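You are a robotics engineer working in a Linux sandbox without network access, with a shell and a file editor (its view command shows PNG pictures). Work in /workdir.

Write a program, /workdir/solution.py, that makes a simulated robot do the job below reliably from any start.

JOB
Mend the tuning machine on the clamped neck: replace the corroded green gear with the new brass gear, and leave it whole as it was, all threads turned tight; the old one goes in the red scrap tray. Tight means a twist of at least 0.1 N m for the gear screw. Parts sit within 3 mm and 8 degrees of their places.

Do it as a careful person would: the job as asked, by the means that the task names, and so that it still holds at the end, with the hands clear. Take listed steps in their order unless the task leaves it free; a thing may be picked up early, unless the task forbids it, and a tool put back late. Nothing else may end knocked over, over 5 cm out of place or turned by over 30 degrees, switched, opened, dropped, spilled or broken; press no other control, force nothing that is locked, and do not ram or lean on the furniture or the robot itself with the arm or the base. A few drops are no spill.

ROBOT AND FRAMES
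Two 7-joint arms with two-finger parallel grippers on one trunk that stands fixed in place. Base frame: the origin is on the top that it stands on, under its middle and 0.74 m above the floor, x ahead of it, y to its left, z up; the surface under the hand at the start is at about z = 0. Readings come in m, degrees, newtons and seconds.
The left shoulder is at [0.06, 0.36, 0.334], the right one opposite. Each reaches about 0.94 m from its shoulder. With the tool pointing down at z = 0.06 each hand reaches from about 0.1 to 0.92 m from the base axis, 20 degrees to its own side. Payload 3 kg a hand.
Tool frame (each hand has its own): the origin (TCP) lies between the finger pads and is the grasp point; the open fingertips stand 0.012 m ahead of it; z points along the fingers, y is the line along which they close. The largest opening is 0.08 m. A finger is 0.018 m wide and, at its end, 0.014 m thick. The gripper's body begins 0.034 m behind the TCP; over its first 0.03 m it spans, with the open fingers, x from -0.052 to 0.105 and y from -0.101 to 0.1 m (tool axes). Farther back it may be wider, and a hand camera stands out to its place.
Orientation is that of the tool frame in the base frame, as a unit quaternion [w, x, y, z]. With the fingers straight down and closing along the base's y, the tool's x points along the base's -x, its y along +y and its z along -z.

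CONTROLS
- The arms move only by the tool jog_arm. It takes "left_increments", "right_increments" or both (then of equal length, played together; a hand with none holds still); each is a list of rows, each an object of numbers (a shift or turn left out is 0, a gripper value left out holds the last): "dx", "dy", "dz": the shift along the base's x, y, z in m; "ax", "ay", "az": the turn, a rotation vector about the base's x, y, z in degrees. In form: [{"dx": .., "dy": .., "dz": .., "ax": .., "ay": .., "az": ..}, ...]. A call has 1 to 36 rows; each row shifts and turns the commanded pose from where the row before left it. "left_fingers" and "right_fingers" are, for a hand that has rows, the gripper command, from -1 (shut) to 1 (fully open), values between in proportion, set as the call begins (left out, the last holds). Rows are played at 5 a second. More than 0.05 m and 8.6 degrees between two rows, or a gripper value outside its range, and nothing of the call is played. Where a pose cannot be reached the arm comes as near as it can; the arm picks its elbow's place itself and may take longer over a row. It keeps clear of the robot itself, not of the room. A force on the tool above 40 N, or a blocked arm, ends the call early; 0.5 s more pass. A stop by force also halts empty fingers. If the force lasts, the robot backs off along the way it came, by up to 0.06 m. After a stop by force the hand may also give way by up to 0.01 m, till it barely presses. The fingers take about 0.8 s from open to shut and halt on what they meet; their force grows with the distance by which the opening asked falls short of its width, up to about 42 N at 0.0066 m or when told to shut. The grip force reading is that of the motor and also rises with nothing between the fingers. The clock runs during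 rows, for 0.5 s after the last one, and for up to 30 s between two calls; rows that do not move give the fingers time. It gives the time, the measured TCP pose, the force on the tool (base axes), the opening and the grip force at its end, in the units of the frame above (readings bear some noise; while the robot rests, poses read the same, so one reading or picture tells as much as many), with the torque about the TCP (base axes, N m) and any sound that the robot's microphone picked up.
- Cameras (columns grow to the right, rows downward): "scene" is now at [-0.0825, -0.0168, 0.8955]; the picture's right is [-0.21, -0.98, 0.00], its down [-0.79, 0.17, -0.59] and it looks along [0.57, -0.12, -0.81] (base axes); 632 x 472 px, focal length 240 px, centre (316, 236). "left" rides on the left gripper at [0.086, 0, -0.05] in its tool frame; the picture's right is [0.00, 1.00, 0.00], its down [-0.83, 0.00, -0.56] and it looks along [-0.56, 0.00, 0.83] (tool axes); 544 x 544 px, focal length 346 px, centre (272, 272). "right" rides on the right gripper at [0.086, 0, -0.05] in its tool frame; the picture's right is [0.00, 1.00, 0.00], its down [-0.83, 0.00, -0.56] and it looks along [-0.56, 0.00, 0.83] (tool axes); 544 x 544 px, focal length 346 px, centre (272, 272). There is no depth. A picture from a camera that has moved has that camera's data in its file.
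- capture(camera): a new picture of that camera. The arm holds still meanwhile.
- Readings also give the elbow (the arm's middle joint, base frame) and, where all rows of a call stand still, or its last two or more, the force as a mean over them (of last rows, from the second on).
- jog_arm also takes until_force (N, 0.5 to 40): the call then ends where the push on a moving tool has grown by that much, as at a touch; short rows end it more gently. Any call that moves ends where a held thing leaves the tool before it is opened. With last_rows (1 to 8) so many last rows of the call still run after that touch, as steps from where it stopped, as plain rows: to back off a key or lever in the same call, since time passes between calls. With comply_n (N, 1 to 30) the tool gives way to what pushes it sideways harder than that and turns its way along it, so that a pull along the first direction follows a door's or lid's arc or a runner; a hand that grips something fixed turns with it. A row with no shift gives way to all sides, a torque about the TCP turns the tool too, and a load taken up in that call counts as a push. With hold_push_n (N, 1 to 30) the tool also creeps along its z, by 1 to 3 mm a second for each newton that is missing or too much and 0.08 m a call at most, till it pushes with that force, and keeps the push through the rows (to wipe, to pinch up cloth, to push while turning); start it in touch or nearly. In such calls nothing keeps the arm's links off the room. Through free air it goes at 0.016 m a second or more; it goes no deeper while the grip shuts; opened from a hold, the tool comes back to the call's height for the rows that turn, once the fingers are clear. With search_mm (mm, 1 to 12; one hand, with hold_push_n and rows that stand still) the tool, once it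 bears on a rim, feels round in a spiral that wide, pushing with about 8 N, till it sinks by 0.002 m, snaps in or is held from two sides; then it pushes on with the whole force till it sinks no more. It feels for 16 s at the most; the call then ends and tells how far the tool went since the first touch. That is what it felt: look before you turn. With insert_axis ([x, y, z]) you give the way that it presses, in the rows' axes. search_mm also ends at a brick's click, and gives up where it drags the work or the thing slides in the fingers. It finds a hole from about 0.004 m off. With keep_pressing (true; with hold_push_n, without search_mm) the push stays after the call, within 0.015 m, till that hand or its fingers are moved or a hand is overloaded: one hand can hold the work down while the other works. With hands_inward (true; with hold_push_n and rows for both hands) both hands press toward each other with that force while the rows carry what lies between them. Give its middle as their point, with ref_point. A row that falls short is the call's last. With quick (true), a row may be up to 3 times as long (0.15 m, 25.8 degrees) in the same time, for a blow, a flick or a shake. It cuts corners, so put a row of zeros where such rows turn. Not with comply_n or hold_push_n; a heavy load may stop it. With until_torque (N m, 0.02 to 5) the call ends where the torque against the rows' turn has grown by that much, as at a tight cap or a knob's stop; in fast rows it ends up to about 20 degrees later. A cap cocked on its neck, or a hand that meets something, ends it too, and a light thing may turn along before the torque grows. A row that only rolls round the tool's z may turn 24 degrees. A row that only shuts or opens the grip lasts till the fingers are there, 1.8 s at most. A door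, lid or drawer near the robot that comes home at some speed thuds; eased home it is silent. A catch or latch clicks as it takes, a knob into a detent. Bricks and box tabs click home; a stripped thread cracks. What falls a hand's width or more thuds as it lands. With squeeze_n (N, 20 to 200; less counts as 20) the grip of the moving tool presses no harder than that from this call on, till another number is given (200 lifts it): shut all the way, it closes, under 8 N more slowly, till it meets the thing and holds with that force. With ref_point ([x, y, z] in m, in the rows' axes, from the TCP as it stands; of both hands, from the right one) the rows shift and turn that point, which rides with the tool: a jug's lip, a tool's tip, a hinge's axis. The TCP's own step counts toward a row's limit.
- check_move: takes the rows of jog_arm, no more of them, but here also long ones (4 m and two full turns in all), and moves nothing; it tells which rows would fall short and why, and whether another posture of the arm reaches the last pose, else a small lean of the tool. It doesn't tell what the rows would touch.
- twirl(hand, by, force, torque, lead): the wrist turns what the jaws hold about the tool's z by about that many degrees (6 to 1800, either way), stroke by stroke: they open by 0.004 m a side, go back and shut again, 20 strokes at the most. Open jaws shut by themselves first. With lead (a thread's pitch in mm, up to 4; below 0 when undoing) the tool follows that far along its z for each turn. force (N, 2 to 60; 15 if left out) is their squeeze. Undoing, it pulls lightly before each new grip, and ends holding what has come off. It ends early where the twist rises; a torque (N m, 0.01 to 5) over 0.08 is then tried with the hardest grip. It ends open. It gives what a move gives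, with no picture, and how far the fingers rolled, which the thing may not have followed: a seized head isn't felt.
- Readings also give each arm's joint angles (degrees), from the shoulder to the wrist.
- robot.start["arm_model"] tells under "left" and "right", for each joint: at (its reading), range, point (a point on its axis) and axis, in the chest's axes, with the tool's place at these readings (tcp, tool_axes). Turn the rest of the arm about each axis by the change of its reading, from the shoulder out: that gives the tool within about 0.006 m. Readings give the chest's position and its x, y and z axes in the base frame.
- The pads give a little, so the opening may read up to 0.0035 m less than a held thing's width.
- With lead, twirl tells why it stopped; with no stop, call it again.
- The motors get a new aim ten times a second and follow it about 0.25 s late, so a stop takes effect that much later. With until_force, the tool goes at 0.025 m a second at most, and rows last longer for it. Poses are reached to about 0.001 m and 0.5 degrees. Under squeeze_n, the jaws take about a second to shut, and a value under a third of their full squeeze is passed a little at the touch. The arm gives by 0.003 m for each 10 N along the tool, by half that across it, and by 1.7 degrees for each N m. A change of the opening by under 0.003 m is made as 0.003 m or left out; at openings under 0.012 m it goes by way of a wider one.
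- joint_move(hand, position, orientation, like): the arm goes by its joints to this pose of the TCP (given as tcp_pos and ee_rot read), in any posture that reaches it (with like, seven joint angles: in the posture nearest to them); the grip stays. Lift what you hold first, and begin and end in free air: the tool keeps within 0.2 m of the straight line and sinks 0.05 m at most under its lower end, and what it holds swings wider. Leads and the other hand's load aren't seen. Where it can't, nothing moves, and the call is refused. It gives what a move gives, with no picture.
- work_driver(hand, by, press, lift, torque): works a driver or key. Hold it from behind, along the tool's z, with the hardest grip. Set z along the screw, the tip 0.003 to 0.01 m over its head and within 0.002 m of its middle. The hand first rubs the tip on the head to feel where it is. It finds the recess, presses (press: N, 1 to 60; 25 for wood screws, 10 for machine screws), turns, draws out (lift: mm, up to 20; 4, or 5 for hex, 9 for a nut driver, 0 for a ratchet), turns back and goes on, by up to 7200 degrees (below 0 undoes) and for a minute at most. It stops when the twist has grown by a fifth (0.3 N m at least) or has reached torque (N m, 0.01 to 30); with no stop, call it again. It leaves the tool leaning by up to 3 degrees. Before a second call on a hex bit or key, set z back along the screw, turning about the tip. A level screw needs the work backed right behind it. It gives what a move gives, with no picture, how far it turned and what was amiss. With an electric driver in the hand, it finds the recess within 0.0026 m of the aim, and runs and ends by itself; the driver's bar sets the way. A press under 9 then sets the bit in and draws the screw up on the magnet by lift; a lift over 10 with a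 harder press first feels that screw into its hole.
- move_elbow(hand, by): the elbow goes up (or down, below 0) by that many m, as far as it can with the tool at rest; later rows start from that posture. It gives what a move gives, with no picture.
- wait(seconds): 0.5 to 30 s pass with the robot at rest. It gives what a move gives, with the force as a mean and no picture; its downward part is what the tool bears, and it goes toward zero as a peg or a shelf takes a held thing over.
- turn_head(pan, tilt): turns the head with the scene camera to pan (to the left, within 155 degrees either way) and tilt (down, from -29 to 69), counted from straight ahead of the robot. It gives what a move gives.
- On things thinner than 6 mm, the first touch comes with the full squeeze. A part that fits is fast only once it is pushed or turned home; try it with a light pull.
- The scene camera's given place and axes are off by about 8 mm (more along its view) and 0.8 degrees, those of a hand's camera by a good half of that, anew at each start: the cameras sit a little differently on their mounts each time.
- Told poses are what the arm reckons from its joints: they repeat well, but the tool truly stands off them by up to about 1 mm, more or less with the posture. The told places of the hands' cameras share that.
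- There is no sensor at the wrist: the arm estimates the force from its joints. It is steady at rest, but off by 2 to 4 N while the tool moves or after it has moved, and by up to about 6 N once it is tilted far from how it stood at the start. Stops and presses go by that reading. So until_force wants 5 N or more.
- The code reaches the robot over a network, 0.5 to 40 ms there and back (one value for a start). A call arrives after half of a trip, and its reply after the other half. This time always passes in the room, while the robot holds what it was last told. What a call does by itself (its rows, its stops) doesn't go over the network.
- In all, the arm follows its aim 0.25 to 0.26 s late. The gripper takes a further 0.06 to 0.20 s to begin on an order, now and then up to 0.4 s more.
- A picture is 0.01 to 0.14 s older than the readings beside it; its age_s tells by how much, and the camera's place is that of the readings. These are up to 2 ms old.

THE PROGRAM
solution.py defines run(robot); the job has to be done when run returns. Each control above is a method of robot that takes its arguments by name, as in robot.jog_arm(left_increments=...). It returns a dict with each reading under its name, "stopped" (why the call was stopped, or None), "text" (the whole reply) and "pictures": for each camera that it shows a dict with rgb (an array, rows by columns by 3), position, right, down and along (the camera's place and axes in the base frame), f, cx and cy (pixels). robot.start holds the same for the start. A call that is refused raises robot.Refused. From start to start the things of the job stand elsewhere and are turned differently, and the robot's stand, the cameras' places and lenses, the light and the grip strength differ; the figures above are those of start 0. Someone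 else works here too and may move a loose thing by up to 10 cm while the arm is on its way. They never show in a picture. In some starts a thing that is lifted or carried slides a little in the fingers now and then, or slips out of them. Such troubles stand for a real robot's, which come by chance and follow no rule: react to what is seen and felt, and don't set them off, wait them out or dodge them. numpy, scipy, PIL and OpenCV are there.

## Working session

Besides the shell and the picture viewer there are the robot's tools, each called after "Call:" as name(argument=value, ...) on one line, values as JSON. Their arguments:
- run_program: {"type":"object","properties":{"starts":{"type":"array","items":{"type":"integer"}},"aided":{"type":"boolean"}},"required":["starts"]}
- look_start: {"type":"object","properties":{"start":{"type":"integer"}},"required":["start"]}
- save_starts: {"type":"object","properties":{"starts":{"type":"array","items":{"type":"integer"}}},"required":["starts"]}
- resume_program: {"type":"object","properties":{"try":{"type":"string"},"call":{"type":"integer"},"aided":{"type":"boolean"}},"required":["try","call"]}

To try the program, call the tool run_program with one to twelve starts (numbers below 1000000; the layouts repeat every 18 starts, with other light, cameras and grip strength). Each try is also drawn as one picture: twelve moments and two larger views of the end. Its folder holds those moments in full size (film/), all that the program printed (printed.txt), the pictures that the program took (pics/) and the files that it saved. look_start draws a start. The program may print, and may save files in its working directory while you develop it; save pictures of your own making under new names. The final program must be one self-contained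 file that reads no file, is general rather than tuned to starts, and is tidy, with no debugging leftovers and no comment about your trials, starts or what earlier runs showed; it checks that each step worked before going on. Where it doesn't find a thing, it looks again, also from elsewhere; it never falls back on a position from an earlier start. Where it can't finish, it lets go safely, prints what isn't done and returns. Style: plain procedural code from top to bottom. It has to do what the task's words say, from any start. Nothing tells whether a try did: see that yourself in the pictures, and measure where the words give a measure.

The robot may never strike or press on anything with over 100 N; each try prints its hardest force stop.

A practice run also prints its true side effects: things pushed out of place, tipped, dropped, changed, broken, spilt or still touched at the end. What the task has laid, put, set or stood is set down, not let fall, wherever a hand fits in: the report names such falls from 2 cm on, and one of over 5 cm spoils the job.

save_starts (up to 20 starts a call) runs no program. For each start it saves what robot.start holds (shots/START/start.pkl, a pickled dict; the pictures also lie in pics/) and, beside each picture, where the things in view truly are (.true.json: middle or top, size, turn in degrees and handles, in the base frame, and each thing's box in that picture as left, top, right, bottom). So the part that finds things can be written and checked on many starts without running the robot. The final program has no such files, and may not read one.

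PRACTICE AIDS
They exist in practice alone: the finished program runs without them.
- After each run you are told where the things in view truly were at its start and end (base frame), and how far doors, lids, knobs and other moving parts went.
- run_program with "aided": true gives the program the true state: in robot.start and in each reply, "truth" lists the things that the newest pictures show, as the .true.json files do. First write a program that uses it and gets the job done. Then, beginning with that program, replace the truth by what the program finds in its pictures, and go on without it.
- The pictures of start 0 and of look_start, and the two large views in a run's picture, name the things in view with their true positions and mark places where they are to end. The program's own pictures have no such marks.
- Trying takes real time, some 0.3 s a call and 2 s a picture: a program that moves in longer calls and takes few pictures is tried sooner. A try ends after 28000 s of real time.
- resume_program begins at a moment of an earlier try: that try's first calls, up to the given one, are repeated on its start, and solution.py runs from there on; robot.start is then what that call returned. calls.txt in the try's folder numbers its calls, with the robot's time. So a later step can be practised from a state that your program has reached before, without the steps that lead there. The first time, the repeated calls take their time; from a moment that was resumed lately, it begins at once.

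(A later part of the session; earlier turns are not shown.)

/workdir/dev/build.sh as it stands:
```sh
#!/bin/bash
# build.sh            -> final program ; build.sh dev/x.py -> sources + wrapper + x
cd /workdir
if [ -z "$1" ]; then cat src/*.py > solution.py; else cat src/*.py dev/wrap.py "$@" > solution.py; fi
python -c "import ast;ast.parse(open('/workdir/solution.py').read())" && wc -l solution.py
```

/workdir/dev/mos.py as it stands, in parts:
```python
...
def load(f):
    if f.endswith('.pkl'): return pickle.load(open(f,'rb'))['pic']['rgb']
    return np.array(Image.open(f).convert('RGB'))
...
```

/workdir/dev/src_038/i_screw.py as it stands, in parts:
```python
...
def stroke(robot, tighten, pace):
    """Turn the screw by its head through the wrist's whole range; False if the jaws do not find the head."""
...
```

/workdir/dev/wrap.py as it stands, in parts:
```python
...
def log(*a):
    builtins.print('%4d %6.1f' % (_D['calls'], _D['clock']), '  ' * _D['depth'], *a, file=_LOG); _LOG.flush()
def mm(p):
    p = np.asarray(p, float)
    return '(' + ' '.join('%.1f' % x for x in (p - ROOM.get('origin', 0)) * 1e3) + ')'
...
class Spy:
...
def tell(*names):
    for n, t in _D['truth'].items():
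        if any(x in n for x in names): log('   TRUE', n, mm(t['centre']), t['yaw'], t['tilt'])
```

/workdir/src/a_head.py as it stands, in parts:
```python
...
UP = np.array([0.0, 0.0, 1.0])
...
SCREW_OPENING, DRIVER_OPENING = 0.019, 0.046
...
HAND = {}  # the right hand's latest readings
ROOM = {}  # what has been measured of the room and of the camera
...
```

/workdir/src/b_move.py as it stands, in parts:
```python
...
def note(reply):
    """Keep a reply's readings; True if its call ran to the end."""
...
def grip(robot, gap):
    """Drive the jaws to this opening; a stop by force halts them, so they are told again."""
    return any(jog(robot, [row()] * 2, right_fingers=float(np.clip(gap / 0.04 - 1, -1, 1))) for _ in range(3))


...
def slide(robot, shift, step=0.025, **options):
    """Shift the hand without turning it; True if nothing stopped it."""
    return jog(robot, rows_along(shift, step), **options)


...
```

```bash
cd /workdir && cat src/g_parts.py src/h_carry.py
```

```text
# ------------------------------------------------------------ finding the parts

def round_spots(view, radius, z):
    """The places on a level where the picture best shows a circle of this radius, with their scores."""
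    cell = 0.0007
    grid = level_grid(on_level(view, view["middle"], z), 0.2, cell)
    pixels = project(view, grid)
    levels = blurred(np.log(sample(view["rgb"], pixels) + 20), 1.4)
    x, y = (cv2.Sobel(levels, cv2.CV_32F, *order, scale=1 / 8) for order in ((0, 1), (1, 0)))
    weight = cv2.erode(sample(unhidden(view, z), pixels), disc(7)) / ((x * x + y * y).mean(2) + 0.02 ** 2)
    offsets = level_grid(NONE, radius + 2 * cell, cell)
    ring = np.exp(-((np.linalg.norm(offsets, axis=2) - radius) / cell) ** 2)
    doubled = 2 * np.arctan2(offsets[..., 1], offsets[..., 0])
    scores = (cv2.filter2D((x * x - y * y).mean(2) * weight, -1, ring * np.cos(doubled))
              + cv2.filter2D((2 * x * y).mean(2) * weight, -1, ring * np.sin(doubled))) / ring.sum()
    peaks = (scores == cv2.dilate(scores, disc(15))) & (scores > 0.2)
    return list(zip(scores[peaks], grid[peaks]))


def greenness(views, place):
    """The green share of the upper face of a gear at this place."""
    face = place + np.column_stack([circle(0.0105, 24), np.full(24, GEAR_THICK / 2)])
    return max(sample(colour(view, "green"), project(view, face[None])).mean() for view in views)


def part_of_machine(place):
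    """Whether a round thing at this place is a key, or belongs to one of the other posts."""
    local = room_to_machine(place)
    return place[2] > MACHINE_UNDERSIDE and (flat_distance(POSTS[1:], local).min() < 0.005
                                             or flat_distance(KEYS, local).min() < 0.012)


def floor_under(place):
    return PLATE_TOP if place[2] > PLATE_TOP - 0.005 else TRAY_FLOOR if depth_in_tray(place) > 0 else 0


def resting_pose(name, views, place):
    """The pose of a part that lies near this place, level or leaning, and its score."""
    radius, thick = SIZES[name]
    spin = 0 if name == "washer" else 45
    pose, score = fit_part(name, views, (place, np.eye(3)), (0.002, 0.002, 0.009), (0, 0, spin))
    leaning, leaning_score = fit_part(name, views, pose, (0.002, 0.002, 0.005), (35, 35, spin / 2))
    lowest = leaning[0][2] - thick / 2 * leaning[1][2, 2] - radius * np.sin(np.radians(lean(leaning[1])))
    if leaning_score > score + 0.06 and lean(leaning[1]) > 8 and -0.002 < lowest - floor_under(leaning[0]) < 0.012:
        return leaning, leaning_score
    bottom = pose[0][2] - thick / 2
    level = GEAR_TOP if abs(bottom - GEAR_TOP) < 0.003 else floor_under(pose[0])
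    if level == PLATE_TOP and bottom > level + 0.003:  # on some other part of the machine
        return pose, score
    return fit_part(name, views, (at_height(pose[0], level + thick / 2), pose[1]), (0.002, 0.002, 0), (0, 0, spin / 10))


def likely_places(name, views):
    """Places on the table and on the headstock where the views show a round thing of the part's size, the best first."""
    radius, thick = SIZES[name]
    ring = ring_edges(circle(radius - 0.0007, 40), thick / 2, 1)
    found = []
    for view in views:
        for level in (0.002 + thick, PLATE_TOP + 0.004 + thick):
            for _, spot in sorted(round_spots(view, radius - 0.0007, level), key=lambda spot: -spot[0])[:12]:
                tops = on_level(view, project(view, spot), level + np.linspace(-0.008, 0.016, 25)[:, None])
                scores = edge_scores(ring, views, tops - thick / 2 * UP, np.tile(np.eye(3), (len(tops), 1, 1)), blur=0.001)
                found.append((-scores.max(), *(tops[scores.argmax()] - thick / 2 * UP)))
    return np.reshape(sorted(found), (-1, 4))[:, 1:]


def part_in_views(name, views, first, least):
    """The part's pose, or None if nothing in these views fits it with the least score. The places first are tried first."""
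    tried, best = [], (None, least)
    for place in [*first, *likely_places(name, views)]:
        if (part_of_machine(place) or any(np.linalg.norm(place - other) < 0.005 for other in tried)
                or name != "washer" and (greenness(views, place) > 0.3) != (name == "old gear")):
            continue
        tried.append(place)
        pose, score = resting_pose(name, views, place)
        if score > best[1] and not part_of_machine(pose[0]):
            best = pose, score
        if len(tried) == 7 or best[1] > LEAST_SCORE[name] + 0.1:
            break
    return best[0]


def keep_part(name, pose):
    radius, thick = SIZES[name]
    ROOM["places"][name] = pose[0]
    ROOM["obstacles"][name] = as_balls(np.vstack([disc_points(pose[0], radius, thick), pose[0] + 0.011 * UP]), 0.001)


def glimpses(robot, name):
    """Yield places where the part may be: where it was last, then what wider views suggest."""
    if name in ROOM["places"]:
        yield ROOM["places"][name]
    for x, y, distance, tilt in SEARCH_VIEWS:
        target = machine_to_room([x, y, 0])
        sides = sorted((-0.03, 0.03), key=lambda side: abs(target[1] + side - HAND["place"][1]))
        views = [look(robot, target + [0, side, 0], distance, 0, tilt) for side in sides]
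        pose = part_in_views(name, views, [], 0.85 * LEAST_SCORE[name])
        if pose is not None:
            yield pose[0]


def locate(robot, name):
    """The part's pose, and the close views that show it."""
    grip(robot, WIDE_OPEN)
    for place in glimpses(robot, name):
        for _ in range(3):
            views = [look(robot, place + [0, side, 0], 0.16, 0, tilt)
                     for side, tilt in ((0.03, CAMERA_LEAN), (-0.03, CAMERA_LEAN), (0, 0))]
            pose = part_in_views(name, views, [place], LEAST_SCORE[name])
            if pose is None:
                break
            if flat_distance(pose[0], place) < 0.025:
                keep_part(name, pose)
                return pose, views
            place = pose[0]
    raise Unfinished(f"the {name} is nowhere to be seen")


def tray_in_view(view):
    """Keep the tray's middle, axes and half sizes if this view shows it whole enough."""
    for pixels in blobs(colour(view, "red"), 9, 500)[:3]:
        middle, size, angle = cv2.minAreaRect(on_level(view, pixels, TRAY_RIM - 0.002)[:, :2].astype(np.float32) * 1000)
        if 70 < min(size) < 92 and 90 < max(size) < 114:
            middle, axes, (x, y) = np.r_[middle, 0] / 1000, turned("z", angle), np.array(size) / 2000 - 0.002
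            walls = box_points((-x, x, -y, y, 0, TRAY_RIM - 0.002))
            walls = walls[np.isclose(np.abs(walls[:, :2]), (x, y)).any(1)]
            ROOM["tray"] = middle, axes, np.array([x, y])
            ROOM["obstacles"]["tray"] = as_balls(middle + walls @ axes.T, 0.004)
            return True
    return False


def find_tray(robot):
    """Look down on the work place; the view also tells where the table is."""
    grip(robot, WIDE_OPEN)
    for x, y in ((-0.15, 0), (-0.08, 0.05), (-0.25, 0.05), (-0.15, -0.1), (-0.15, 0.15)):
        view = look(robot, machine_to_room([x, y, 0]), 0.32)
        if tray_in_view(view):
            return view
    raise Unfinished("the red tray is nowhere to be seen")


def depth_in_tray(place):
    """How far inside the tray's walls a place lies; below 0 outside."""
    middle, axes, half = ROOM["tray"]
    return (half - np.abs((place - middle) @ axes)[..., :2]).min(-1)


def free_spots(view):
    """Places on the open table where the upright hand has room, the nearest to the post first."""
    spots = level_grid(machine_to_room([-0.17, 0, 0]), 0.16, 0.02).reshape(-1, 3)
    around = spots[:, None] + np.column_stack([circle(0.06, 12), np.zeros(12)])
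    grey = blurred(view["rgb"].mean(2), 2)
    spots = spots[sample(grey, project(view, around)).min(1) > 0.4 * np.median(grey[60:360, 150:400])]
    balls = all_obstacles()[:, :3]
    costs = []
    for spot in spots[depth_in_tray(spots) < 0]:
        room = flat_distance(balls, spot).min()
        if room > 0.025 and clearance((spot + FINGERTIP * UP, ROOM["heading"], 0), 0.04) > 0.008:
            costs.append((flat_distance(spot, ROOM["origin"]) + 3 * max(0.06 - room, 0), *spot))
    return np.reshape(sorted(costs), (-1, 4))[:, 1:]


# ---------------------------------------------------------- picking and placing
# A plan is the hand's pose at the part, the place from which it comes in, and the jaws' opening.

def plan_hand(robot, name, bottom, yaws, tilts):
    """A plan for jaws round a part that rests on the place bottom, with the first of the tilts that fits; or None."""
    radius, thick = SIZES[name]
    floor = bottom[2] + 0.001
    for tilt in tilts:
        rise = thick / 6 + FINGERTIP * np.cos(np.radians(tilt)) + FINGER_HALF_WIDTH * abs(np.sin(np.radians(tilt)))
        options = []
        for yaw in yaws:
            for gap in (2 * radius + 0.009, 2 * radius + 0.004):
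                pose = (bottom + rise * UP, yaw, tilt)
                room = clearance(pose, gap, floor)
                if room >= 0:
                    options.append((min(room, 0.008) + 0.1 * gap - 1e-5 * abs(yaw - 70), pose, gap))
        for _, pose, gap in sorted(options, key=lambda option: -option[0])[:6]:
            hover = way_in(pose, gap, floor)
            if hover is not None and in_reach(robot, pose):
                return pose, hover, gap
    return None


def yaws_from(yaw, period):
    return np.arange(YAW_RANGE[0] + (yaw - YAW_RANGE[0]) % period, YAW_RANGE[1], period)


def plan_grasp(robot, name, pose, square=False):
    """A plan to grip a part by its rim; with square, upright and along the sides of a gear's hole."""
    radius, thick = SIZES[name]
    ROOM["obstacles"].pop(name, None)
    bottom = pose[0] - thick / 2 * UP
    bottom[2] = max(bottom[2], 0)
    if square:
        return plan_hand(robot, name, bottom, yaws_from(heading(pose[1]), 90), (0,))
    if lean(pose[1]) > 10:  # only its level diameter offers upright faces
        level = np.degrees(np.arctan2(pose[1][1, 2], pose[1][0, 2]))
        yaws = np.concatenate([yaws_from(level + aside, 180) for aside in (0, -15, 15)])
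        return plan_hand(robot, name, bottom, yaws, TILTS) or plan_hand(robot, name, bottom, yaws_from(0, 10), TILTS)
    return plan_hand(robot, name, bottom, yaws_from(ROOM["heading"], 10), TILTS)


def holding(name):
    return 2 * SIZES[name][0] - 0.006 < HAND["gap"] < 2 * SIZES[name][0] + 0.002


def take_hold(robot, name, part, plan):
    """Come in, make sure that the part still lies there, and shut the jaws on it."""
    (place, yaw, tilt), hover, gap = plan
    grip(robot, gap)
    if not travel(robot, (hover, yaw, tilt)):
        return False
    view = take_view(robot)
    seen, score = fit_part(name, [view], part, (0.003, 0.003, 0), (0, 0, 0 if name == "washer" else 6))
    if score < STILL_THERE:
        return False
    middle = HAND["place"] + seen[0] - tool_place(view)
    goal = middle + place - part[0]
    slide(robot, goal + hover - place - HAND["place"])
    if not ease(robot, goal - HAND["place"]):
        slide(robot, 0.001 * UP)
    if np.linalg.norm(HAND["place"] - goal) < 0.0035:
        HAND["load"] = (middle - HAND["place"]) @ HAND["axes"] * [1, 0, 1]
        grip(robot, 0)
        if holding(name):
            return True
        grip(robot, gap)
    slide(robot, hover - place)
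    return False


def still_holding(name):
    """Whether the part is in the jaws; if it has left them, it is to be sought under the hand."""
    if not holding(name):
        ROOM["places"][name], HAND["part"] = at_height(HAND["place"], 0.03), None
    return holding(name)


def pick_up(robot, name, part, plan):
    """True if the part is lifted. Without a plan it is only brought within the hand's reach."""
    if plan is None:
        rake_out(robot, name, part[0])
        return False
    if not take_hold(robot, name, part, plan):
        return False
    HAND.update(part=name, square_yaw=HAND["yaw"] + ROOM["heading"] - heading(part[1]))
    slide(robot, plan[1] - plan[0][0], 0.004, until_force=12)
    return still_holding(name)


def let_go(robot, name, gap, way):
    keep_part(name, (HAND["place"] + HAND["axes"] @ HAND["load"], np.eye(3)))
    grip(robot, gap)
    HAND["part"] = None
    slide(robot, way, 0.012)


def set_down(robot, name, choices, yaws):
    """Set the held part down by touch, on the first choice of place and tilt where the hand fits in."""
    plans = filter(None, (plan_hand(robot, name, bottom, yaws, (tilt,)) for bottom, tilt in choices))
    for (place, yaw, tilt), hover, gap in islice(plans, 4):
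        if travel(robot, (hover, yaw, tilt)) and move(robot, (place + 0.008 * UP, yaw, tilt), 0.004, until_force=TOUCH):
            slide(robot, -0.014 * UP, 0.0008, until_force=TOUCH)
        if not still_holding(name):
            return False
        if np.linalg.norm(HAND["place"] - place) < 0.01:
            let_go(robot, name, gap, hover - HAND["place"])
            return True
        slide(robot, hover - HAND["place"] + 0.01 * UP, 0.004)
    raise Unfinished(f"there is no room to set the {name} down")


def centre_over(robot, seen, point):
    """Shift the hand sideways till this point of its frame is over the place that the function seen finds in a view."""
    for _ in range(3):
        view = take_view(robot)
        miss = at_height(seen(view) - tool_place(view) - view["tool"] @ point, 0)
        if np.linalg.norm(miss) < 0.0004:
            break
        slide(robot, miss, 0.003, until_force=10)


def square_up_gear(robot):
    """See how the gear lies in the jaws, and turn the hand so that it is level and square to the post."""
    view = take_view(robot)
    expected = (tool_place(view) + view["tool"] @ HAND["load"], view["tool"] @ np.diag([-1.0, 1, -1]))
    (place, axes), score = fit_part("new gear", [view], expected, (0.001, 0.001, 0.0005), (1, 3, 12))
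    slid, slid_score = fit_part("new gear", [view], expected, (0.006, 0.001, 0.005), (1, 14, 12))
    if slid_score > score + 0.1:
        (place, axes), score = slid, slid_score
    HAND["load"] = (place - tool_place(view)) @ view["tool"]
    slant = np.degrees(np.arcsin(axes[2, 0]))
    yaw = HAND["yaw"] + wrapped(ROOM["heading"] - heading(axes), 90)
    return score > STILL_THERE and move(robot, (HAND["place"], yaw, HAND["tilt"] + slant * (abs(slant) > 3)))


def put_on_post(robot, name, seat):
    """Lower the held part over the post till its underside rests at the height seat; True if it was left there."""
    radius, thick = SIZES[name]
    over = ROOM["origin"] + (seat + FINGERTIP + 0.02) * UP
    if travel(robot, (over, ROOM["heading"] + 90, 0)) and holding(name) and (name == "washer" or square_up_gear(robot)):
        centre_over(robot, post_seen, HAND["load"])
        resting = seat + thick / 2 - (HAND["axes"] @ HAND["load"])[2]
        ease(robot, (resting - 0.004 - HAND["place"][2]) * UP, 0.017)
        if name != "washer" and holding(name) and HAND["place"][2] > resting + 0.003:
            jog(robot, [row()] * 3, hold_push_n=9, search_mm=2)
        if holding(name) and HAND["place"][2] < resting + (0.007 if name == "washer" else 0.004):
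            if name != "washer":
                jog(robot, [row(turn=GEAR_LEAD * UP)])
            let_go(robot, name, 2 * radius + 0.004, 0.03 * UP)
            return True
        slide(robot, (over[2] - HAND["place"][2]) * UP, 0.004)
    if still_holding(name):
        lay_aside(robot, name)
    return False


def lay_aside(robot, name):
    """Set the held part down on the open table; a gear with its hole square to the post."""
    yaws = yaws_from(0, 15) if name == "washer" else yaws_from(HAND["square_yaw"], 90)
    return set_down(robot, name, product(free_spots(ROOM["table view"]), [HAND["tilt"]]), yaws)


def lay_in_tray(robot, name):
    """Deep in the tray and level if possible; where the keys cramp the hand, tilted or from just above the floor."""
    spots = level_grid(ROOM["tray"][0] + TRAY_FLOOR * UP, 0.036, 0.006).reshape(-1, 3)
    spots = sorted(spots[depth_in_tray(spots) > GEAR_RADIUS + 0.006], key=lambda spot: -depth_in_tray(spot))
    choices = [(spot + height * UP, HAND["tilt"] + tilt)
               for tilt, height, spot in product((0, -12, 15, 25, 35), (0, 0.005, 0.01), spots)]
    return set_down(robot, name, choices, yaws_from(ROOM["heading"], 15))
```

```bash
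cd /workdir && cat dev/wrap.py dev/over.py dev/sub.py; ls runs | tail -15; dev/L 043_start61 | tail -60
```

```text
# ---- development wrapper
import pickle, builtins, time, traceback
np.set_printoptions(precision=4, suppress=True, linewidth=200)
_LOG = open('log.txt', 'w'); _D = {'n': 0, 'depth': 0, 'truth': {}, 'clock': 0, 'calls': 0}
def log(*a):
    builtins.print('%4d %6.1f' % (_D['calls'], _D['clock']), '  ' * _D['depth'], *a, file=_LOG); _LOG.flush()
def mm(p):
    p = np.asarray(p, float)
    return '(' + ' '.join('%.1f' % x for x in (p - ROOM.get('origin', 0)) * 1e3) + ')'
def fmt(x):
    if isinstance(x, np.ndarray):
        if x.shape == (3,): return mm(x)
        if x.shape == (3, 3): return 'h%.1f l%.1f' % (heading(x), lean(x))
        return 'arr%s' % (x.shape,)
    if isinstance(x, (tuple, list)): return '[' + ', '.join(fmt(y) for y in x[:6]) + ']'
    if isinstance(x, dict): return 'v%s' % x.get('n', '?')
    if isinstance(x, (float, np.floating)): return '%.4g' % x
    if isinstance(x, (str, bool, int, type(None), np.bool_, np.integer)): return str(x)
    return ''
class Spy:
    def __init__(self, robot): self._r = robot; self.start = robot.start; self.Refused = robot.Refused
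    def __getattr__(self, name):
        f = getattr(self._r, name)
        def call(**k):
            if name == 'joint_move':
                pickle.dump((self.start['arm_model'], self.start['chest position'], HAND['posture'], k, HAND['load'], HAND['axes'], ROOM), open('jm%d.pkl' % _D['calls'], 'wb')); log('JM', HAND['posture']['like'], k['like'])
            r = f(**k); _D['calls'] += 1
            if name == 'joint_move': log('JM done', r['right_joint angles'], r['right_elbow'], r['right_finger_gap'])
            _D['clock'] = r.get('clock', _D['clock']); _D['last'] = r
            for t in r.get('truth') or []: _D['truth'][t['name']] = t
            if k.get('right_fingers') == -1 and 0.007 < r['right_finger_gap'] < 0.012 and 'grip' not in _D: _D['grip'] = 1; log('GRIP', r['right_grasp_force'])
            if 'right_elbow' in r:
                _D['elbow'] = r['right_elbow']
                if r['right_elbow'][1] < _D.get('emin', -0.39) - 0.015: _D['emin'] = r['right_elbow'][1]; log('ELBOW', r['right_elbow'], r['right_joint angles'], fmt(hand_pose()))
            if r.get('stopped'): log('STOP', r['stopped'][:150], mm(np.array(r['right_tcp_pos']) + ROOM['offset']), r['right_force'], r['right_finger_gap'])
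            if name == 'capture':
                _D['n'] += 1
                pickle.dump(dict(pic=r['pictures'][k['camera']], pose=(HAND['place'] - ROOM['offset'], HAND['axes']), gap=HAND['gap'], truth=r.get('truth')), open('v%03d.pkl' % _D['n'], 'wb'))
            return r
        return call
def trace(name, enter=False):
    f = globals().get(name)
    if f is None: return
    def g(*a, **k):
        args = ' '.join(fmt(x) for x in a)
        if enter: log('>', name, args)
        _D['depth'] += 1
        try: r = f(*a, **k)
        finally: _D['depth'] -= 1
        log('<' if enter else '=', name, '' if enter else args, '->', fmt(r))
        return r
    globals()[name] = g
_make_view = make_view
def make_view(p):
    v = _make_view(p); v['n'] = _D['n']; return v
def save_room(name='room'): pickle.dump(ROOM, open(name + '.pkl', 'wb'))
def tell(*names):
    for n, t in _D['truth'].items():
        if any(x in n for x in names): log('   TRUE', n, mm(t['centre']), t['yaw'], t['tilt'])
def run(robot):
    robot = Spy(robot)
    ROOM.update(pickle.load(open('/workdir/runs/038_start44/room.pkl', 'rb'))); HAND['part'] = None
    note(robot.start)
    def st(tag):
        r = robot.wait(seconds=1.0); robot.capture(camera='right'); T = _D['truth']
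        log(tag, 'yaw %.1f' % HAND['yaw'], 'tq', r['right_wrist_torque'], 'F', r['right_force'], [(n[:8], T[n]['yaw'], T[n]['tilt']) for n in T if n in ('gear screw', 'new brass gear', 'thick gear washer', 'green cross screwdriver')])
    pose = plan_driver(robot, find_driver(robot)); take_driver(robot, pose)
    carry_driver(robot, (ROOM["origin"] + DRIVER_CARRY * UP, YAW_RANGE[1] - 30, HAND["tilt"]))
    st('above')
    lower_tip(robot, post_seen, HEAD_TOP); slide(robot, -0.003 * UP, 0.001)
    while HAND['yaw'] > -40:
        tw = []
        for k in range(6):
            jog(robot, [row(turn=-2 * UP)], ref_point=(HAND["axes"] @ HAND["load"]).tolist()); tw.append(HAND['twist'])
            t = _D['last']['text']
            if 'ound' in t or 'crack' in t: log(t[-300:])
        st('mean %.2f' % np.mean(tw))
def sub(f,a,b):
    f='/workdir/'+f; s=open(f).read(); assert s.count(a)==1,(f,a,s.count(a)); open(f,'w').write(s.replace(a,b))
def between(f,a,b,new):
    f='/workdir/'+f; s=open(f).read(); i=s.index(a); j=s.index(b,i) if b else len(s); open(f,'w').write(s[:i]+new+s[j:])
041_start54
041_start6
042_start26
043_start24
043_start55
043_start56
043_start57
043_start58
043_start59
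043_start60
043_start61
043_start63
043_start65
043_start72
043_start8
 234  302.6  < scrap_old_gear  -> None
 234  302.6  > fit_new_gear 
 244  312.7  < locate  -> [[(-201.8 66.0 4.0), h39.8 l0.0], [v46, v47, v48]]
 244  312.7  TRUE new brass gear (-201.7 65.7 4.0) 40.0 0
 245  312.7  = plan_grasp  new gear [(-201.8 66.0 4.0), h39.8 l0.0] -> [[(-201.8 66.0 13.3), 39.84, 0], (-201.8 66.0 48.3), 0.037]
 253  327.1  < pick_up  -> True
 256  331.4  > square_up_gear 
 259  333.4  < square_up_gear  -> True
 259  333.4  TRUE new brass gear (-0.7 -0.3 86.0) 90.0 0
 265  342.3  STOP row 27 TOUCH  (-0.0 -0.2 74.6) [-2.2, 0.8, 0.6] 0.0268
 279  357.5  < locate  -> [[(-0.4 -0.0 66.0), h2.5 l0.0], [v53, v54, v55]]
 279  357.5  TRUE new brass gear (-0.7 -0.3 66.0) 93.0 0
 279  357.5  < fit_new_gear  -> None
 279  357.5  > put_back_screw 
 289  368.3  < locate  -> [[(-130.7 -79.7 2.0), h0.0 l0.0], [v56, v57, v58]]
 289  368.3  TRUE thick gear washer (-130.7 -80.3 2.0) 166.0 0
 289  368.3  TRUE gear screw (-130.7 -79.3 7.0) 122.0 0
 290  368.3  = plan_grasp  washer [(-130.7 -79.7 2.0), h0.0 l0.0] -> [[(-130.7 -79.7 12.7), 49.6, 0], (-130.7 -79.7 47.7), 0.027]
 299  384.1  < pick_up  -> True
 305  394.9  STOP row 26 TOUCH  (0.4 0.6 83.9) [-0.1, 0.0, 0.4] 0.016
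 317  407.9  < locate  -> [[(0.1 0.9 72.0), h0.0 l0.0], [v61, v62, v63]]
 317  407.9  TRUE thick gear washer (-0.7 0.7 72.0) -156.0 0
 317  407.9  TRUE gear screw (-0.7 -0.3 75.0) 163.0 0
 317  407.9  < put_back_screw  -> None
 317  407.9  > run_screw_home 
 317  407.9  > turn_screw  7 True
 379  493.5  < turn_screw  -> True
 379  493.5  TRUE gear screw (-0.7 -0.3 71.0) 175.0 0
 392  506.3  STOP row 20 TOUCH  (0.5 0.0 89.9) [-1.2, 0.4, 0.7] 0.0
 394  508.0  = feel_head  -> 0.0779
 394  508.0  < run_screw_home  -> None
 394  508.0  > tighten_screw 
 394  508.0  > find_driver 
 405  520.1  < find_driver  -> [(-335.2 -91.5 133.0), h28.2 l0.0]
 405  520.1  > plan_driver  [(-335.2 -91.5 133.0), h28.2 l0.0]
 409  520.1  < plan_driver  -> [(-335.2 -91.5 133.0), -1.847, 10]
 409  520.1  > take_driver  [(-335.2 -91.5 133.0), -1.847, 10]
 416  536.7  < take_driver  -> True
 416  536.7  > drive_screw 
 418  542.9  TRUE load [  -1.4  -0.7 -129.1] centre in hand [ -0.3  0.1 -51.3] room (-0.7 -0.3 192.0) yaw -16.0 tilt 0 [0.114, 0.269] gap 0.0248 screw 175.0
 429  554.0  STOP row 20 TOUCH  (1.9 0.2 205.1) [-0.8, -1.9, 0.8] 0.0248
 431  556.6  idle 0.35
 485  599.1  to yaw 60 tw  [10 15 21  7 10 19 38 84] sd 0.062 Fz [4 3] z [204.6 203.6]
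 485  599.1  < drive_screw  -> 0.2617
 485  599.1  > put_back_driver 
 486  602.0  JM [25.5, 25.9, 4.8, 94.2, -8.6, 68.2, -32.5] [19.6, -31.9, 20.4, 160.7, 19.8, 59.3, 26.5]
 487  602.0  JM done [19.8, -31.5, 20.1, 160.5, 19.6, 59.3, 26.5] [-0.0429, -0.3668, 0.6438] 0.0248
 491  607.1  TRUE load [  5.7  -0.9 -130.7] centre in hand [  1.3  -0.5 -52. ] room (-334.7 -92.3 191.0) yaw 179.0 tilt 2 [0.113, 0.269] gap 0.0248 screw 163.0
 498  617.9  STOP row 23 TOUCH  (-340.4 -89.3 172.0) [0.3, 0.7, 2.2] 0.0248
 502  623.8  TRUE load [  6.1  -0.8 -131.5] centre in hand [  1.4  -0.7 -51.2] room (-334.7 -92.3 192.0) yaw 179.0 tilt 2 [0.114, 0.27] gap 0.0248 screw 163.0
 514  640.9  STOP row 12 TOUCH  (-340.1 -88.7 141.5) [4.3, 1.4, -5.9] 0.0248
 516  648.2  < put_back_driver  -> None
 516  648.2  > find_driver 
 526  657.8  < find_driver  -> [(-333.6 -88.2 133.0), h24.7 l0.0]
 526  657.8  < tighten_screw  -> None
 526  657.8  TRUE end centre in hand [ -38.  31.3 -141.3] room (-334.7 -89.3 82.0) yaw 178.0 tilt 1 [0.004, 0.159] gap 0.0796 screw 163.0
 526  657.8  TRUE new brass gear (-0.7 -0.3 66.0) 90.0 0
 526  657.8  TRUE thick gear washer (-17.7 31.7 62.0) -150.0 0
 526  657.8  TRUE gear screw (-0.7 -0.3 71.0) 163.0 0
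 528  660.9  END
```

```bash
cd /workdir && ls runs/043_start61 | head -30; sed -n 315,382p runs/043_start61/calls.txt | cut -c1-220
```

```text
calls.txt
film
film.png
jm486.pkl
log.txt
pics
printed.txt
room.pkl
solution.py
v001.pkl
v002.pkl
v003.pkl
v004.pkl
v005.pkl
v006.pkl
v007.pkl
v008.pkl
v009.pkl
v010.pkl
v011.pkl
v012.pkl
v013.pkl
v014.pkl
v015.pkl
v016.pkl
v017.pkl
v018.pkl
v019.pkl
v020.pkl
v021.pkl
315 406.9 s jog_arm
316 407.9 s wait
317 407.9 s capture
318 411.0 s jog_arm
319 413.6 s jog_arm
320 414.3 s jog_arm
321 415.3 s wait
322 415.4 s capture
323 416.2 s jog_arm
324 417.2 s wait
325 417.2 s capture
326 418.0 s jog_arm
327 419.0 s wait
328 419.0 s capture
329 419.8 s jog_arm
330 422.3 s jog_arm
331 423.4 s wait
332 423.4 s capture
333 424.2 s jog_arm
334 425.2 s wait
335 425.2 s capture
336 427.0 s jog_arm
337 428.1 s jog_arm
338 428.9 s jog_arm
339 431.6 s jog_arm
340 432.7 s jog_arm
341 433.4 s jog_arm
342 436.4 s jog_arm
343 437.9 s jog_arm
344 438.6 s jog_arm
345 441.5 s jog_arm
346 443.0 s jog_arm
347 443.9 s jog_arm
348 446.6 s jog_arm
349 447.7 s jog_arm
350 448.4 s jog_arm
351 451.2 s jog_arm
352 452.3 s jog_arm
353 453.0 s jog_arm
354 455.8 s jog_arm
355 456.9 s jog_arm
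356 457.6 s jog_arm
357 460.4 s jog_arm
358 461.5 s jog_arm
359 462.2 s jog_arm
360 465.1 s jog_arm
361 466.2 s jog_arm
362 466.9 s jog_arm
363 469.6 s jog_arm
364 471.2 s jog_arm
365 471.9 s jog_arm
366 474.7 s jog_arm
367 475.8 s jog_arm
368 476.5 s jog_arm
369 479.2 s jog_arm
370 480.4 s jog_arm
371 481.1 s jog_arm
372 483.9 s jog_arm
373 485.2 s jog_arm
374 485.9 s jog_arm
375 488.7 s jog_arm
376 490.3 s jog_arm
377 491.0 s jog_arm
378 492.8 s jog_arm
379 493.5 s jog_arm
380 494.8 s jog_arm
381 495.6 s jog_arm
382 496.3 s jog_arm
```

```bash
cd /workdir && dev/D 043_start24 043_start8 043_start55 043_start56 043_start57 043_start58 043_start59 043_start60 043_start63 043_start65 043_start72 | grep -E "==|idle|to yaw|ELBOW|GRIP|TRUE new|TRUE thick|drive_screw" | cut -c1-150
```

```text
== 043_start24
 76.2  ELBOW [0.2819, -0.4201, 0.566] [-22.9, 30.9, 22.1, 112.0, -11.5, 74.1, 6.4] [(-32.2 -66.6 104.6), 0.1013, 34.3]
 117.6  GRIP 32.9
 121.0  ELBOW [0.2678, -0.4709, 0.5601] [-44.3, 36.2, 53.1, 128.2, -49.7, 38.6, -150.3] [(0.1 0.5 86.8), -55.28, -0.1982]
 349.7  ELBOW [0.171, -0.5091, 0.602] [-75.8, 25.2, 60.0, 154.5, -33.6, 19.9, -80.3] [(-74.7 -94.7 69.4), 19.1, -11.76]
 606.5  idle -0.08
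 636.9  to yaw 87 tw  [-10 -14 -10  -3  18  24] sd 0.058 Fz [7 7] z [204.9 204.4]
 636.9  < drive_screw  -> 0.21
 694.3  TRUE new brass gear (-0.2 0.2 66.0) 87.0 0
 694.3  TRUE thick gear washer (0.8 0.2 72.0) 163.0 0
== 043_start8
 109.8  GRIP 22.2
 622.3  idle 0.23
 660.6  to yaw 67 tw  [12  6  9 11 31 27 42 44] sd 0.070 Fz [6 5] z [203.9 202.9]
 660.6  < drive_screw  -> 0.2008
 700.1  TRUE new brass gear (0.3 0.6 66.0) 178.0 0
 700.1  TRUE thick gear washer (0.3 0.6 72.0) 157.0 0
== 043_start55
 108.3  GRIP 34.1
 544.2  idle -0.01
 578.5  to yaw 81 tw  [ -8  -6 -14  -6  7  12  31] sd 0.036 Fz [5 3] z [205.2 203.6]
 578.5  < drive_screw  -> 0.2125
 621.2  TRUE new brass gear (-0.6 -2.0 66.0) -2.0 0
 621.2  TRUE thick gear washer (0.4 -2.0 72.0) -174.0 0
== 043_start56
 107.6  GRIP 24.4
 586.5  ELBOW [-0.012, -0.4729, 0.6319] [47.3, -38.0, -16.9, 165.5, -4.9, 59.8, 39.9] [(-296.9 -123.7 222.9), -0.3959, 34.19]
 621.5  idle 0.21
 663.4  to yaw 59 tw  [-4  7  6 10 25 26 34 55] sd 0.066 Fz [5 3] z [204.2 203.1]
 663.4  < drive_screw  -> 0.2317
 703.9  TRUE new brass gear (-0.4 0.5 66.0) 176.0 0
 703.9  TRUE thick gear washer (0.6 1.5 72.0) -178.0 0
== 043_start57
 114.0  GRIP 32.2
 580.6  idle 0.07
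 607.1  to yaw 101 tw  [ -2 -10  9  25  32] sd 0.048 Fz [5 5] z [204.1 203.1]
 607.1  < drive_screw  -> 0.2108
 648.0  TRUE new brass gear (-0.3 -0.4 66.0) -91.0 0
 648.0  TRUE thick gear washer (-1.3 -1.4 72.0) -158.0 0
== 043_start58
 106.7  GRIP 27.9
 600.0  idle 0.17
 627.1  to yaw 97 tw  [14 14 21 30 44] sd 0.081 Fz [7 5] z [204.3 203.4]
 627.1  < drive_screw  -> 0.2008
 669.5  TRUE new brass gear (0.4 -0.6 66.0) 85.0 0
 669.5  TRUE thick gear washer (0.4 -1.6 72.0) -149.0 0
== 043_start59
 104.0  GRIP 28.8
 527.0  idle -0.27
 556.6  to yaw 90 tw  [-20 -18 -10  0  20  20] sd 0.051 Fz [4 3] z [204.9 203.7]
 556.6  < drive_screw  -> 0.2
 599.0  TRUE new brass gear (1.2 -0.8 66.0) -2.0 0
 599.0  TRUE thick gear washer (2.2 -0.8 72.0) -155.0 0
== 043_start60
 111.0  GRIP 21.3
 114.4  ELBOW [0.2681, -0.451, 0.5691] [-39.4, 33.1, 48.4, 128.5, -44.2, 36.7, -153.4] [(-0.2 -0.2 86.8), -54.92, -0.1546]
 342.4  ELBOW [0.1757, -0.4911, 0.61] [-72.0, 22.2, 57.6, 154.9, -23.5, 18.9, -88.8] [(-74.3 -94.1 69.6), 19.87, -11.94]
 646.2  idle 0.07
 686.8  to yaw 60 tw  [ 4  2 12  7 23 24 26 29] sd 0.104 Fz [4 2] z [204.1 203.1]
 686.8  < drive_screw  -> 0.2042
 725.5  TRUE new brass gear (0.8 0.0 66.0) 85.0 0
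 725.5  TRUE thick gear washer (0.8 -1.0 72.0) -165.0 0
== 043_start63
 112.0  GRIP 39.2
 637.1  idle 0.07
 663.3  to yaw 101 tw  [23 13 21 19 39] sd 0.061 Fz [6 4] z [204.5 203.5]
 663.3  < drive_screw  -> 0.2183
 704.6  TRUE new brass gear (-0.9 -0.4 66.0) 90.0 0
 704.6  TRUE thick gear washer (-0.9 -0.4 72.0) -169.0 0
== 043_start65
 103.7  GRIP 22.1
 534.7  idle -0.12
 561.8  to yaw 95 tw  [-9 -4  9 13 28] sd 0.057 Fz [2 2] z [204.5 203.3]
 561.8  < drive_screw  -> 0.2075
 601.1  TRUE new brass gear (0.0 -0.1 66.0) 88.0 0
 601.1  TRUE thick gear washer (1.0 -0.1 72.0) -169.0 0
== 043_start72
 50.6  ELBOW [0.273, -0.4088, 0.5769] [-28.6, 30.4, 45.4, 116.3, -30.3, 45.5, -150.2] [(22.8 -12.9 184.7), 149.8, 0.1193]
 113.1  GRIP 37.4
 117.3  ELBOW [0.3059, -0.439, 0.534] [-31.4, 41.5, 47.8, 115.5, -46.0, 43.7, -150.5] [(-0.2 0.2 87.2), -55.03, -0.1016]
 606.6  idle -0.17
 645.8  to yaw 66 tw  [-20  -8  -2 -22  -7  4  19  22] sd 0.073 Fz [5 3] z [205.1 203.9]
 645.8  < drive_screw  -> 0.2058
 686.6  TRUE new brass gear (-0.5 0.4 66.0) 88.0 0
 686.6  TRUE thick gear washer (-0.5 1.4 72.0) -165.0 0
```

```bash
cd /workdir && cat > dev/s1.py <<'EOF'
def run(robot):
    robot = Spy(robot)
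    ROOM.update(pickle.load(open('/workdir/runs/043_start61/room.pkl', 'rb'))); HAND['part'] = None
    note(robot.start)
    def jog2(robot, rows, f=jog, **k):
        r = f(robot, rows, **k); T = _D['truth']; L = _D['last']
        log(mm(HAND['place']), 'yaw %.0f tilt %.1f gap %.4f' % (HAND['yaw'], HAND['tilt'], HAND['gap']), L['right_force'], L['right_grasp_force'],
            [(mm(T[n]['centre']), T[n]['yaw'], T[n]['tilt']) for n in ('gear screw', 'thick gear washer') if n in T])
        return r
    globals()['jog'] = jog2
    for _ in range(7): stroke(robot, True, 23)
    slide(robot, 0.025 * UP); robot.capture(camera='right'); tell('washer', 'gear screw')
EOF
dev/build.sh dev/s1.py
```

```text
1519 solution.py
```

Call:
resume_program(try="043_start61", call=335, aided=true)

```text
start 61: the program ran to its end; ended at 491 s after 44 calls; force stops 0; side effects: none; picture: runs/044_start61/film.png
truly, at the start (base frame, m): new brass gear middle [0.428, 0.011, 0.004], turned 40.0 degrees; thick gear washer middle [0.629, -0.055, 0.072], turned 180.0 degrees; gear screw middle [0.629, -0.055, 0.071], turned 180.0 degrees; corroded green gear middle [0.629, -0.055, 0.066], turned 180.0 degrees; tray top [0.55, -0.005, 0.004], turned 96.0 degrees; green cross screwdriver middle [0.294, -0.146, 0.082], turned 180.0 degrees; leaflet middle [0.388, -0.391, 0.133], turned -179.0 degrees; red scrap tray middle [0.55, -0.005, 0.011], turned 96.0 degrees
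truly, at the end (base frame, m): new brass gear middle [0.629, -0.055, 0.066], turned 92.0 degrees; thick gear washer middle [0.628, -0.054, 0.072], turned -159.0 degrees; gear screw middle [0.629, -0.055, 0.071], turned 125.0 degrees; corroded green gear middle [0.54, 0.005, 0.008], turned 75.0 degrees; tray top [0.55, -0.005, 0.004], turned 96.0 degrees; red scrap tray middle [0.55, -0.005, 0.011], turned 96.0 degrees; green cross screwdriver middle [0.294, -0.146, 0.082], turned 180.0 degrees; leaflet middle [0.388, -0.391, 0.133], turned -179.0 degrees
```

```bash
cd /workdir && cut -c1-190 runs/044_start61/log.txt
```

```text
   1  427.1  (0.5 0.9 87.2) yaw 195 tilt 0.5 gap 0.0192 [-4.0, -0.2, -0.3] 0.0 [('(-0.7 -0.3 75.0)', 163.0, 0), ('(-0.7 0.7 72.0)', -156.0, 0)]
   2  428.2  GRIP 38.1
   2  428.2  (0.7 -0.1 87.0) yaw 195 tilt 0.4 gap 0.0096 [-2.8, -3.8, 0.3] 38.1 [('(-0.7 -0.3 75.0)', 164.0, 0), ('(-0.7 0.7 72.0)', -156.0, 0)]
   3  429.0  (0.7 -0.1 87.1) yaw 195 tilt 0.5 gap 0.0096 [-1.0, -3.0, 1.6] 37.7 [('(-0.7 -0.3 75.0)', 164.0, 0), ('(-0.7 0.7 72.0)', -156.0, 0)]
   4  431.7  (-0.1 0.3 86.1) yaw -55 tilt -0.2 gap 0.0096 [-1.7, 1.8, -0.2] 38.1 [('(-0.7 -0.3 75.0)', -82.0, 0), ('(-0.7 0.7 72.0)', -157.0, 0)]
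   5  432.8  (-0.2 0.3 86.0) yaw -55 tilt -0.3 gap 0.0196 [-1.2, 2.6, -0.9] 0.1 [('(-0.7 -0.3 75.0)', -82.0, 0), ('(-0.7 0.7 72.0)', -157.0, 0)]
   6  433.6  (-0.3 0.4 87.1) yaw -55 tilt -0.3 gap 0.0196 [-0.9, 2.0, -1.1] 0.1 [('(-0.7 -0.3 75.0)', -82.0, 0), ('(-0.7 0.7 72.0)', -157.0, 0)]
   7  436.3  (-0.0 1.1 86.6) yaw 196 tilt 0.6 gap 0.0196 [-1.5, -0.6, -1.5] 0.1 [('(-0.7 -0.3 75.0)', -82.0, 0), ('(-0.7 0.7 72.0)', -157.0, 0)]
   8  437.8  (-0.2 -0.2 86.4) yaw 195 tilt 0.6 gap 0.0096 [-1.0, -0.2, -2.0] 38.1 [('(-0.7 -0.3 75.0)', -82.0, 0), ('(-0.7 0.7 72.0)', -157.0, 0)]
   9  438.6  (-0.2 -0.2 86.4) yaw 195 tilt 0.6 gap 0.0096 [-1.0, -0.1, -2.1] 37.8 [('(-0.7 -0.3 75.0)', -82.0, 0), ('(-0.7 0.7 72.0)', -157.0, 0)]
  10  441.3  (0.2 -0.3 86.3) yaw -55 tilt -0.3 gap 0.0096 [-2.1, 0.5, 0.8] 37.6 [('(-0.7 -0.3 74.0)', 25.0, 0), ('(-1.7 0.7 72.0)', -157.0, 0)]
  11  442.4  (0.5 0.7 86.2) yaw -55 tilt -0.3 gap 0.0192 [-0.9, 0.4, 0.3] 0.0 [('(-0.7 -0.3 74.0)', 25.0, 0), ('(-1.7 0.7 72.0)', -157.0, 0)]
  12  443.1  (0.5 0.7 86.3) yaw -55 tilt -0.3 gap 0.0192 [-0.9, 0.3, 0.4] 0.1 [('(-0.7 -0.3 74.0)', 25.0, 0), ('(-1.7 0.7 72.0)', -157.0, 0)]
  13  445.9  (-0.0 0.1 87.0) yaw 195 tilt 0.5 gap 0.0192 [-1.5, 1.0, 1.1] 0.1 [('(-0.7 -0.3 74.0)', 25.0, 0), ('(-1.7 0.7 72.0)', -157.0, 0)]
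  14  447.0  (-0.1 -0.2 86.9) yaw 195 tilt 0.6 gap 0.0096 [-1.3, -0.2, 1.4] 38.1 [('(-0.7 -0.3 74.0)', 25.0, 0), ('(-1.7 0.7 72.0)', -157.0, 0)]
  15  447.7  (-0.1 -0.2 86.9) yaw 195 tilt 0.4 gap 0.0096 [-1.2, 0.0, 1.4] 38.0 [('(-0.7 -0.3 74.0)', 26.0, 0), ('(-1.7 0.7 72.0)', -157.0, 0)]
  16  450.5  (0.1 -0.2 86.0) yaw -55 tilt -0.3 gap 0.0096 [-2.0, 1.8, -0.5] 37.7 [('(-0.7 -0.3 73.0)', 139.0, 0), ('(-1.7 0.7 72.0)', -158.0, 0)]
  17  451.6  (0.1 -0.2 85.8) yaw -55 tilt -0.3 gap 0.0196 [-2.0, 1.2, -0.8] 0.0 [('(-0.7 -0.3 73.0)', 139.0, 0), ('(-1.7 0.7 72.0)', -158.0, 0)]
  18  452.3  (-0.0 -0.2 87.1) yaw -55 tilt -0.3 gap 0.0196 [-1.9, 1.6, -2.2] 0.0 [('(-0.7 -0.3 73.0)', 139.0, 0), ('(-1.7 0.7 72.0)', -158.0, 0)]
  19  455.1  (-0.2 0.6 87.3) yaw 195 tilt 0.6 gap 0.0196 [-1.3, -0.7, -2.0] 0.1 [('(-0.7 -0.3 73.0)', 139.0, 0), ('(-1.7 0.7 72.0)', -158.0, 0)]
  20  456.2  (0.2 0.1 87.4) yaw 195 tilt 0.3 gap 0.0096 [-1.5, -2.9, -1.5] 38.0 [('(-0.7 -0.3 73.0)', 139.0, 0), ('(-1.7 0.7 72.0)', -158.0, 0)]
  21  456.9  (0.2 0.1 87.4) yaw 195 tilt 0.3 gap 0.0096 [-2.6, -2.8, 0.5] 38.1 [('(-0.7 -0.3 73.0)', 139.0, 0), ('(-1.7 0.7 72.0)', -158.0, 0)]
  22  459.7  (-0.1 0.1 86.4) yaw -55 tilt -0.2 gap 0.0096 [-0.2, 1.7, -0.2] 37.7 [('(-0.7 -0.3 72.0)', -111.0, 0), ('(-1.7 0.7 72.0)', -158.0, 0)]
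  23  460.8  (-0.1 0.1 86.4) yaw -55 tilt -0.2 gap 0.0196 [0.0, 0.9, -0.7] 0.1 [('(-0.7 -0.3 72.0)', -111.0, 0), ('(-1.7 0.7 72.0)', -158.0, 0)]
  24  461.5  (-0.1 0.1 86.4) yaw -55 tilt -0.2 gap 0.0196 [0.0, 0.8, -0.7] 0.1 [('(-0.7 -0.3 72.0)', -111.0, 0), ('(-1.7 0.7 72.0)', -158.0, 0)]
  25  464.2  (0.5 0.1 86.8) yaw 195 tilt 0.3 gap 0.0196 [-1.9, -1.1, 1.9] 0.2 [('(-0.7 -0.3 72.0)', -111.0, 0), ('(-1.7 0.7 72.0)', -158.0, 0)]
  26  465.6  (0.6 -0.1 86.7) yaw 195 tilt 0.3 gap 0.0096 [-0.4, -0.7, 1.8] 37.7 [('(-0.7 -0.3 72.0)', -111.0, 0), ('(-1.7 0.7 72.0)', -158.0, 0)]
  27  466.3  (0.6 -0.1 86.7) yaw 195 tilt 0.3 gap 0.0096 [-0.5, -0.8, 1.8] 38.1 [('(-0.7 -0.3 72.0)', -111.0, 0), ('(-1.7 0.7 72.0)', -158.0, 0)]
  28  469.0  (-0.4 0.5 86.2) yaw -56 tilt -0.6 gap 0.0096 [-5.5, 2.2, 1.0] 38.4 [('(-0.7 -0.3 72.0)', -1.0, 0), ('(-1.7 0.7 72.0)', -158.0, 0)]
  29  470.2  (-0.0 0.2 86.3) yaw -55 tilt -0.5 gap 0.0196 [-3.0, 0.5, 0.1] 0.1 [('(-0.7 -0.3 72.0)', -1.0, 0), ('(-1.7 0.7 72.0)', -158.0, 0)]
  30  470.9  (-0.1 0.2 86.4) yaw -55 tilt -0.5 gap 0.0196 [-2.6, 0.7, 0.1] 0.0 [('(-0.7 -0.3 72.0)', -1.0, 0), ('(-1.7 0.7 72.0)', -158.0, 0)]
  31  473.6  (0.3 -0.1 87.2) yaw 195 tilt 0.6 gap 0.0196 [-2.8, -1.8, -0.3] 0.1 [('(-0.7 -0.3 72.0)', -1.0, 0), ('(-1.7 0.7 72.0)', -158.0, 0)]
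  32  474.8  (0.3 -0.1 86.9) yaw 195 tilt 0.4 gap 0.0096 [-2.5, -2.3, 0.1] 37.7 [('(-0.7 -0.3 72.0)', -1.0, 0), ('(-1.7 0.7 72.0)', -158.0, 0)]
  33  475.5  (0.3 -0.1 86.9) yaw 195 tilt 0.4 gap 0.0096 [-2.6, -2.4, 0.2] 38.1 [('(-0.7 -0.3 72.0)', -1.0, 0), ('(-1.7 0.7 72.0)', -158.0, 0)]
  34  478.2  (0.2 -0.4 86.2) yaw -55 tilt -0.6 gap 0.0096 [-0.6, 0.9, 0.3] 38.2 [('(-0.7 -0.3 71.0)', 138.0, 0), ('(-1.7 0.7 72.0)', -158.0, 0)]
  35  479.4  (0.6 0.5 86.0) yaw -55 tilt -0.6 gap 0.0196 [-0.4, 1.3, 0.3] 0.1 [('(-0.7 -0.3 71.0)', 138.0, 0), ('(-1.7 0.7 72.0)', -158.0, 0)]
  36  480.1  (0.6 0.5 87.0) yaw -55 tilt -0.6 gap 0.0196 [-0.5, 1.0, 0.4] 0.0 [('(-0.7 -0.3 71.0)', 138.0, 0), ('(-1.7 0.7 72.0)', -158.0, 0)]
  37  482.8  (0.1 0.1 87.4) yaw 195 tilt 0.9 gap 0.0196 [-0.7, -0.1, -1.7] 0.0 [('(-0.7 -0.3 71.0)', 138.0, 0), ('(-1.7 0.7 72.0)', -158.0, 0)]
  38  484.1  (0.5 -0.2 87.1) yaw 195 tilt 0.9 gap 0.0088 [-1.2, -0.4, -1.6] 37.7 [('(-0.7 -0.3 71.0)', 138.0, 0), ('(-1.7 0.7 72.0)', -158.0, 0)]
  39  484.9  (0.5 -0.2 87.1) yaw 195 tilt 0.9 gap 0.0088 [-1.8, -0.8, 0.5] 38.0 [('(-0.7 -0.3 71.0)', 138.0, 0), ('(-1.7 0.7 72.0)', -158.0, 0)]
  40  487.6  (0.5 -1.0 86.8) yaw -56 tilt -1.0 gap 0.0096 [-3.3, -1.5, 2.2] 37.9 [('(-0.7 -0.3 71.0)', 125.0, 0), ('(-1.7 0.7 72.0)', -159.0, 0)]
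  41  489.2  (0.5 -1.1 86.7) yaw -56 tilt -1.0 gap 0.0192 [-2.3, 0.2, -0.9] 0.1 [('(-0.7 -0.3 71.0)', 125.0, 0), ('(-1.7 0.7 72.0)', -159.0, 0)]
  42  489.9  (-0.0 0.3 86.9) yaw -55 tilt -1.0 gap 0.0192 [-2.4, -0.7, -1.1] 0.1 [('(-0.7 -0.3 71.0)', 125.0, 0), ('(-1.7 0.7 72.0)', -159.0, 0)]
  43  490.8  (-0.0 0.4 112.1) yaw -56 tilt -1.0 gap 0.0192 [0.0, 0.0, 1.6] 0.0 [('(-0.7 -0.3 71.0)', 125.0, 0), ('(-1.7 0.7 72.0)', -159.0, 0)]
  44  490.8     TRUE thick gear washer (-1.7 0.7 72.0) -159.0 0
  44  490.8     TRUE gear screw (-0.7 -0.3 71.0) 125.0 0
```

```bash
cd /workdir && cat > dev/s1.py <<'EOF'
def run(robot):
    robot = Spy(robot)
    ROOM.update(pickle.load(open('/workdir/runs/043_start61/room.pkl', 'rb'))); HAND['part'] = None
    note(robot.start)
    def jog2(robot, rows, f=jog, **k):
        r = f(robot, rows, **k); T = _D['truth']; L = _D['last']
        if 'right_fingers' in k or not r:
          log(mm(HAND['place']), 'yaw %.0f gap %.4f' % (HAND['yaw'], HAND['gap']), L['right_force'], L['right_grasp_force'],
            [(mm(T[n]['centre']), T[n]['yaw']) for n in ('gear screw', 'thick gear washer') if n in T])
        return r
    globals()['jog'] = jog2
    globals()['SCREW_OPENING'] = OPEN
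    grip(robot, SCREW_OPENING); slide(robot, -LOW * UP)
    for _ in range(7): stroke(robot, True, 23)
    slide(robot, 0.025 * UP); robot.capture(camera='right'); tell('washer', 'gear screw')
OPEN, LOW = 0.019, 0.001
EOF
dev/build.sh dev/s1.py
```

```text
1523 solution.py
```

Call:
resume_program(try="043_start61", call=335, aided=true)

```text
start 61: the program ran to its end; ended at 494 s after 46 calls; force stops 0; side effects: none; picture: runs/045_start61/film.png
truly, at the start (base frame, m): new brass gear middle [0.428, 0.011, 0.004], turned 40.0 degrees; thick gear washer middle [0.629, -0.055, 0.072], turned 180.0 degrees; gear screw middle [0.629, -0.055, 0.071], turned 180.0 degrees; corroded green gear middle [0.629, -0.055, 0.066], turned 180.0 degrees; tray top [0.55, -0.005, 0.004], turned 96.0 degrees; green cross screwdriver middle [0.294, -0.146, 0.082], turned 180.0 degrees; leaflet middle [0.388, -0.391, 0.133], turned -179.0 degrees; red scrap tray middle [0.55, -0.005, 0.011], turned 96.0 degrees
truly, at the end (base frame, m): new brass gear middle [0.629, -0.055, 0.066], turned 88.0 degrees; thick gear washer middle [0.63, -0.056, 0.072], turned 166.0 degrees; gear screw middle [0.629, -0.055, 0.071], turned 105.0 degrees; corroded green gear middle [0.54, 0.005, 0.008], turned 75.0 degrees; tray top [0.55, -0.005, 0.004], turned 96.0 degrees; red scrap tray middle [0.55, -0.005, 0.011], turned 96.0 degrees; green cross screwdriver middle [0.294, -0.146, 0.082], turned 180.0 degrees; leaflet middle [0.388, -0.391, 0.133], turned -179.0 degrees
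```

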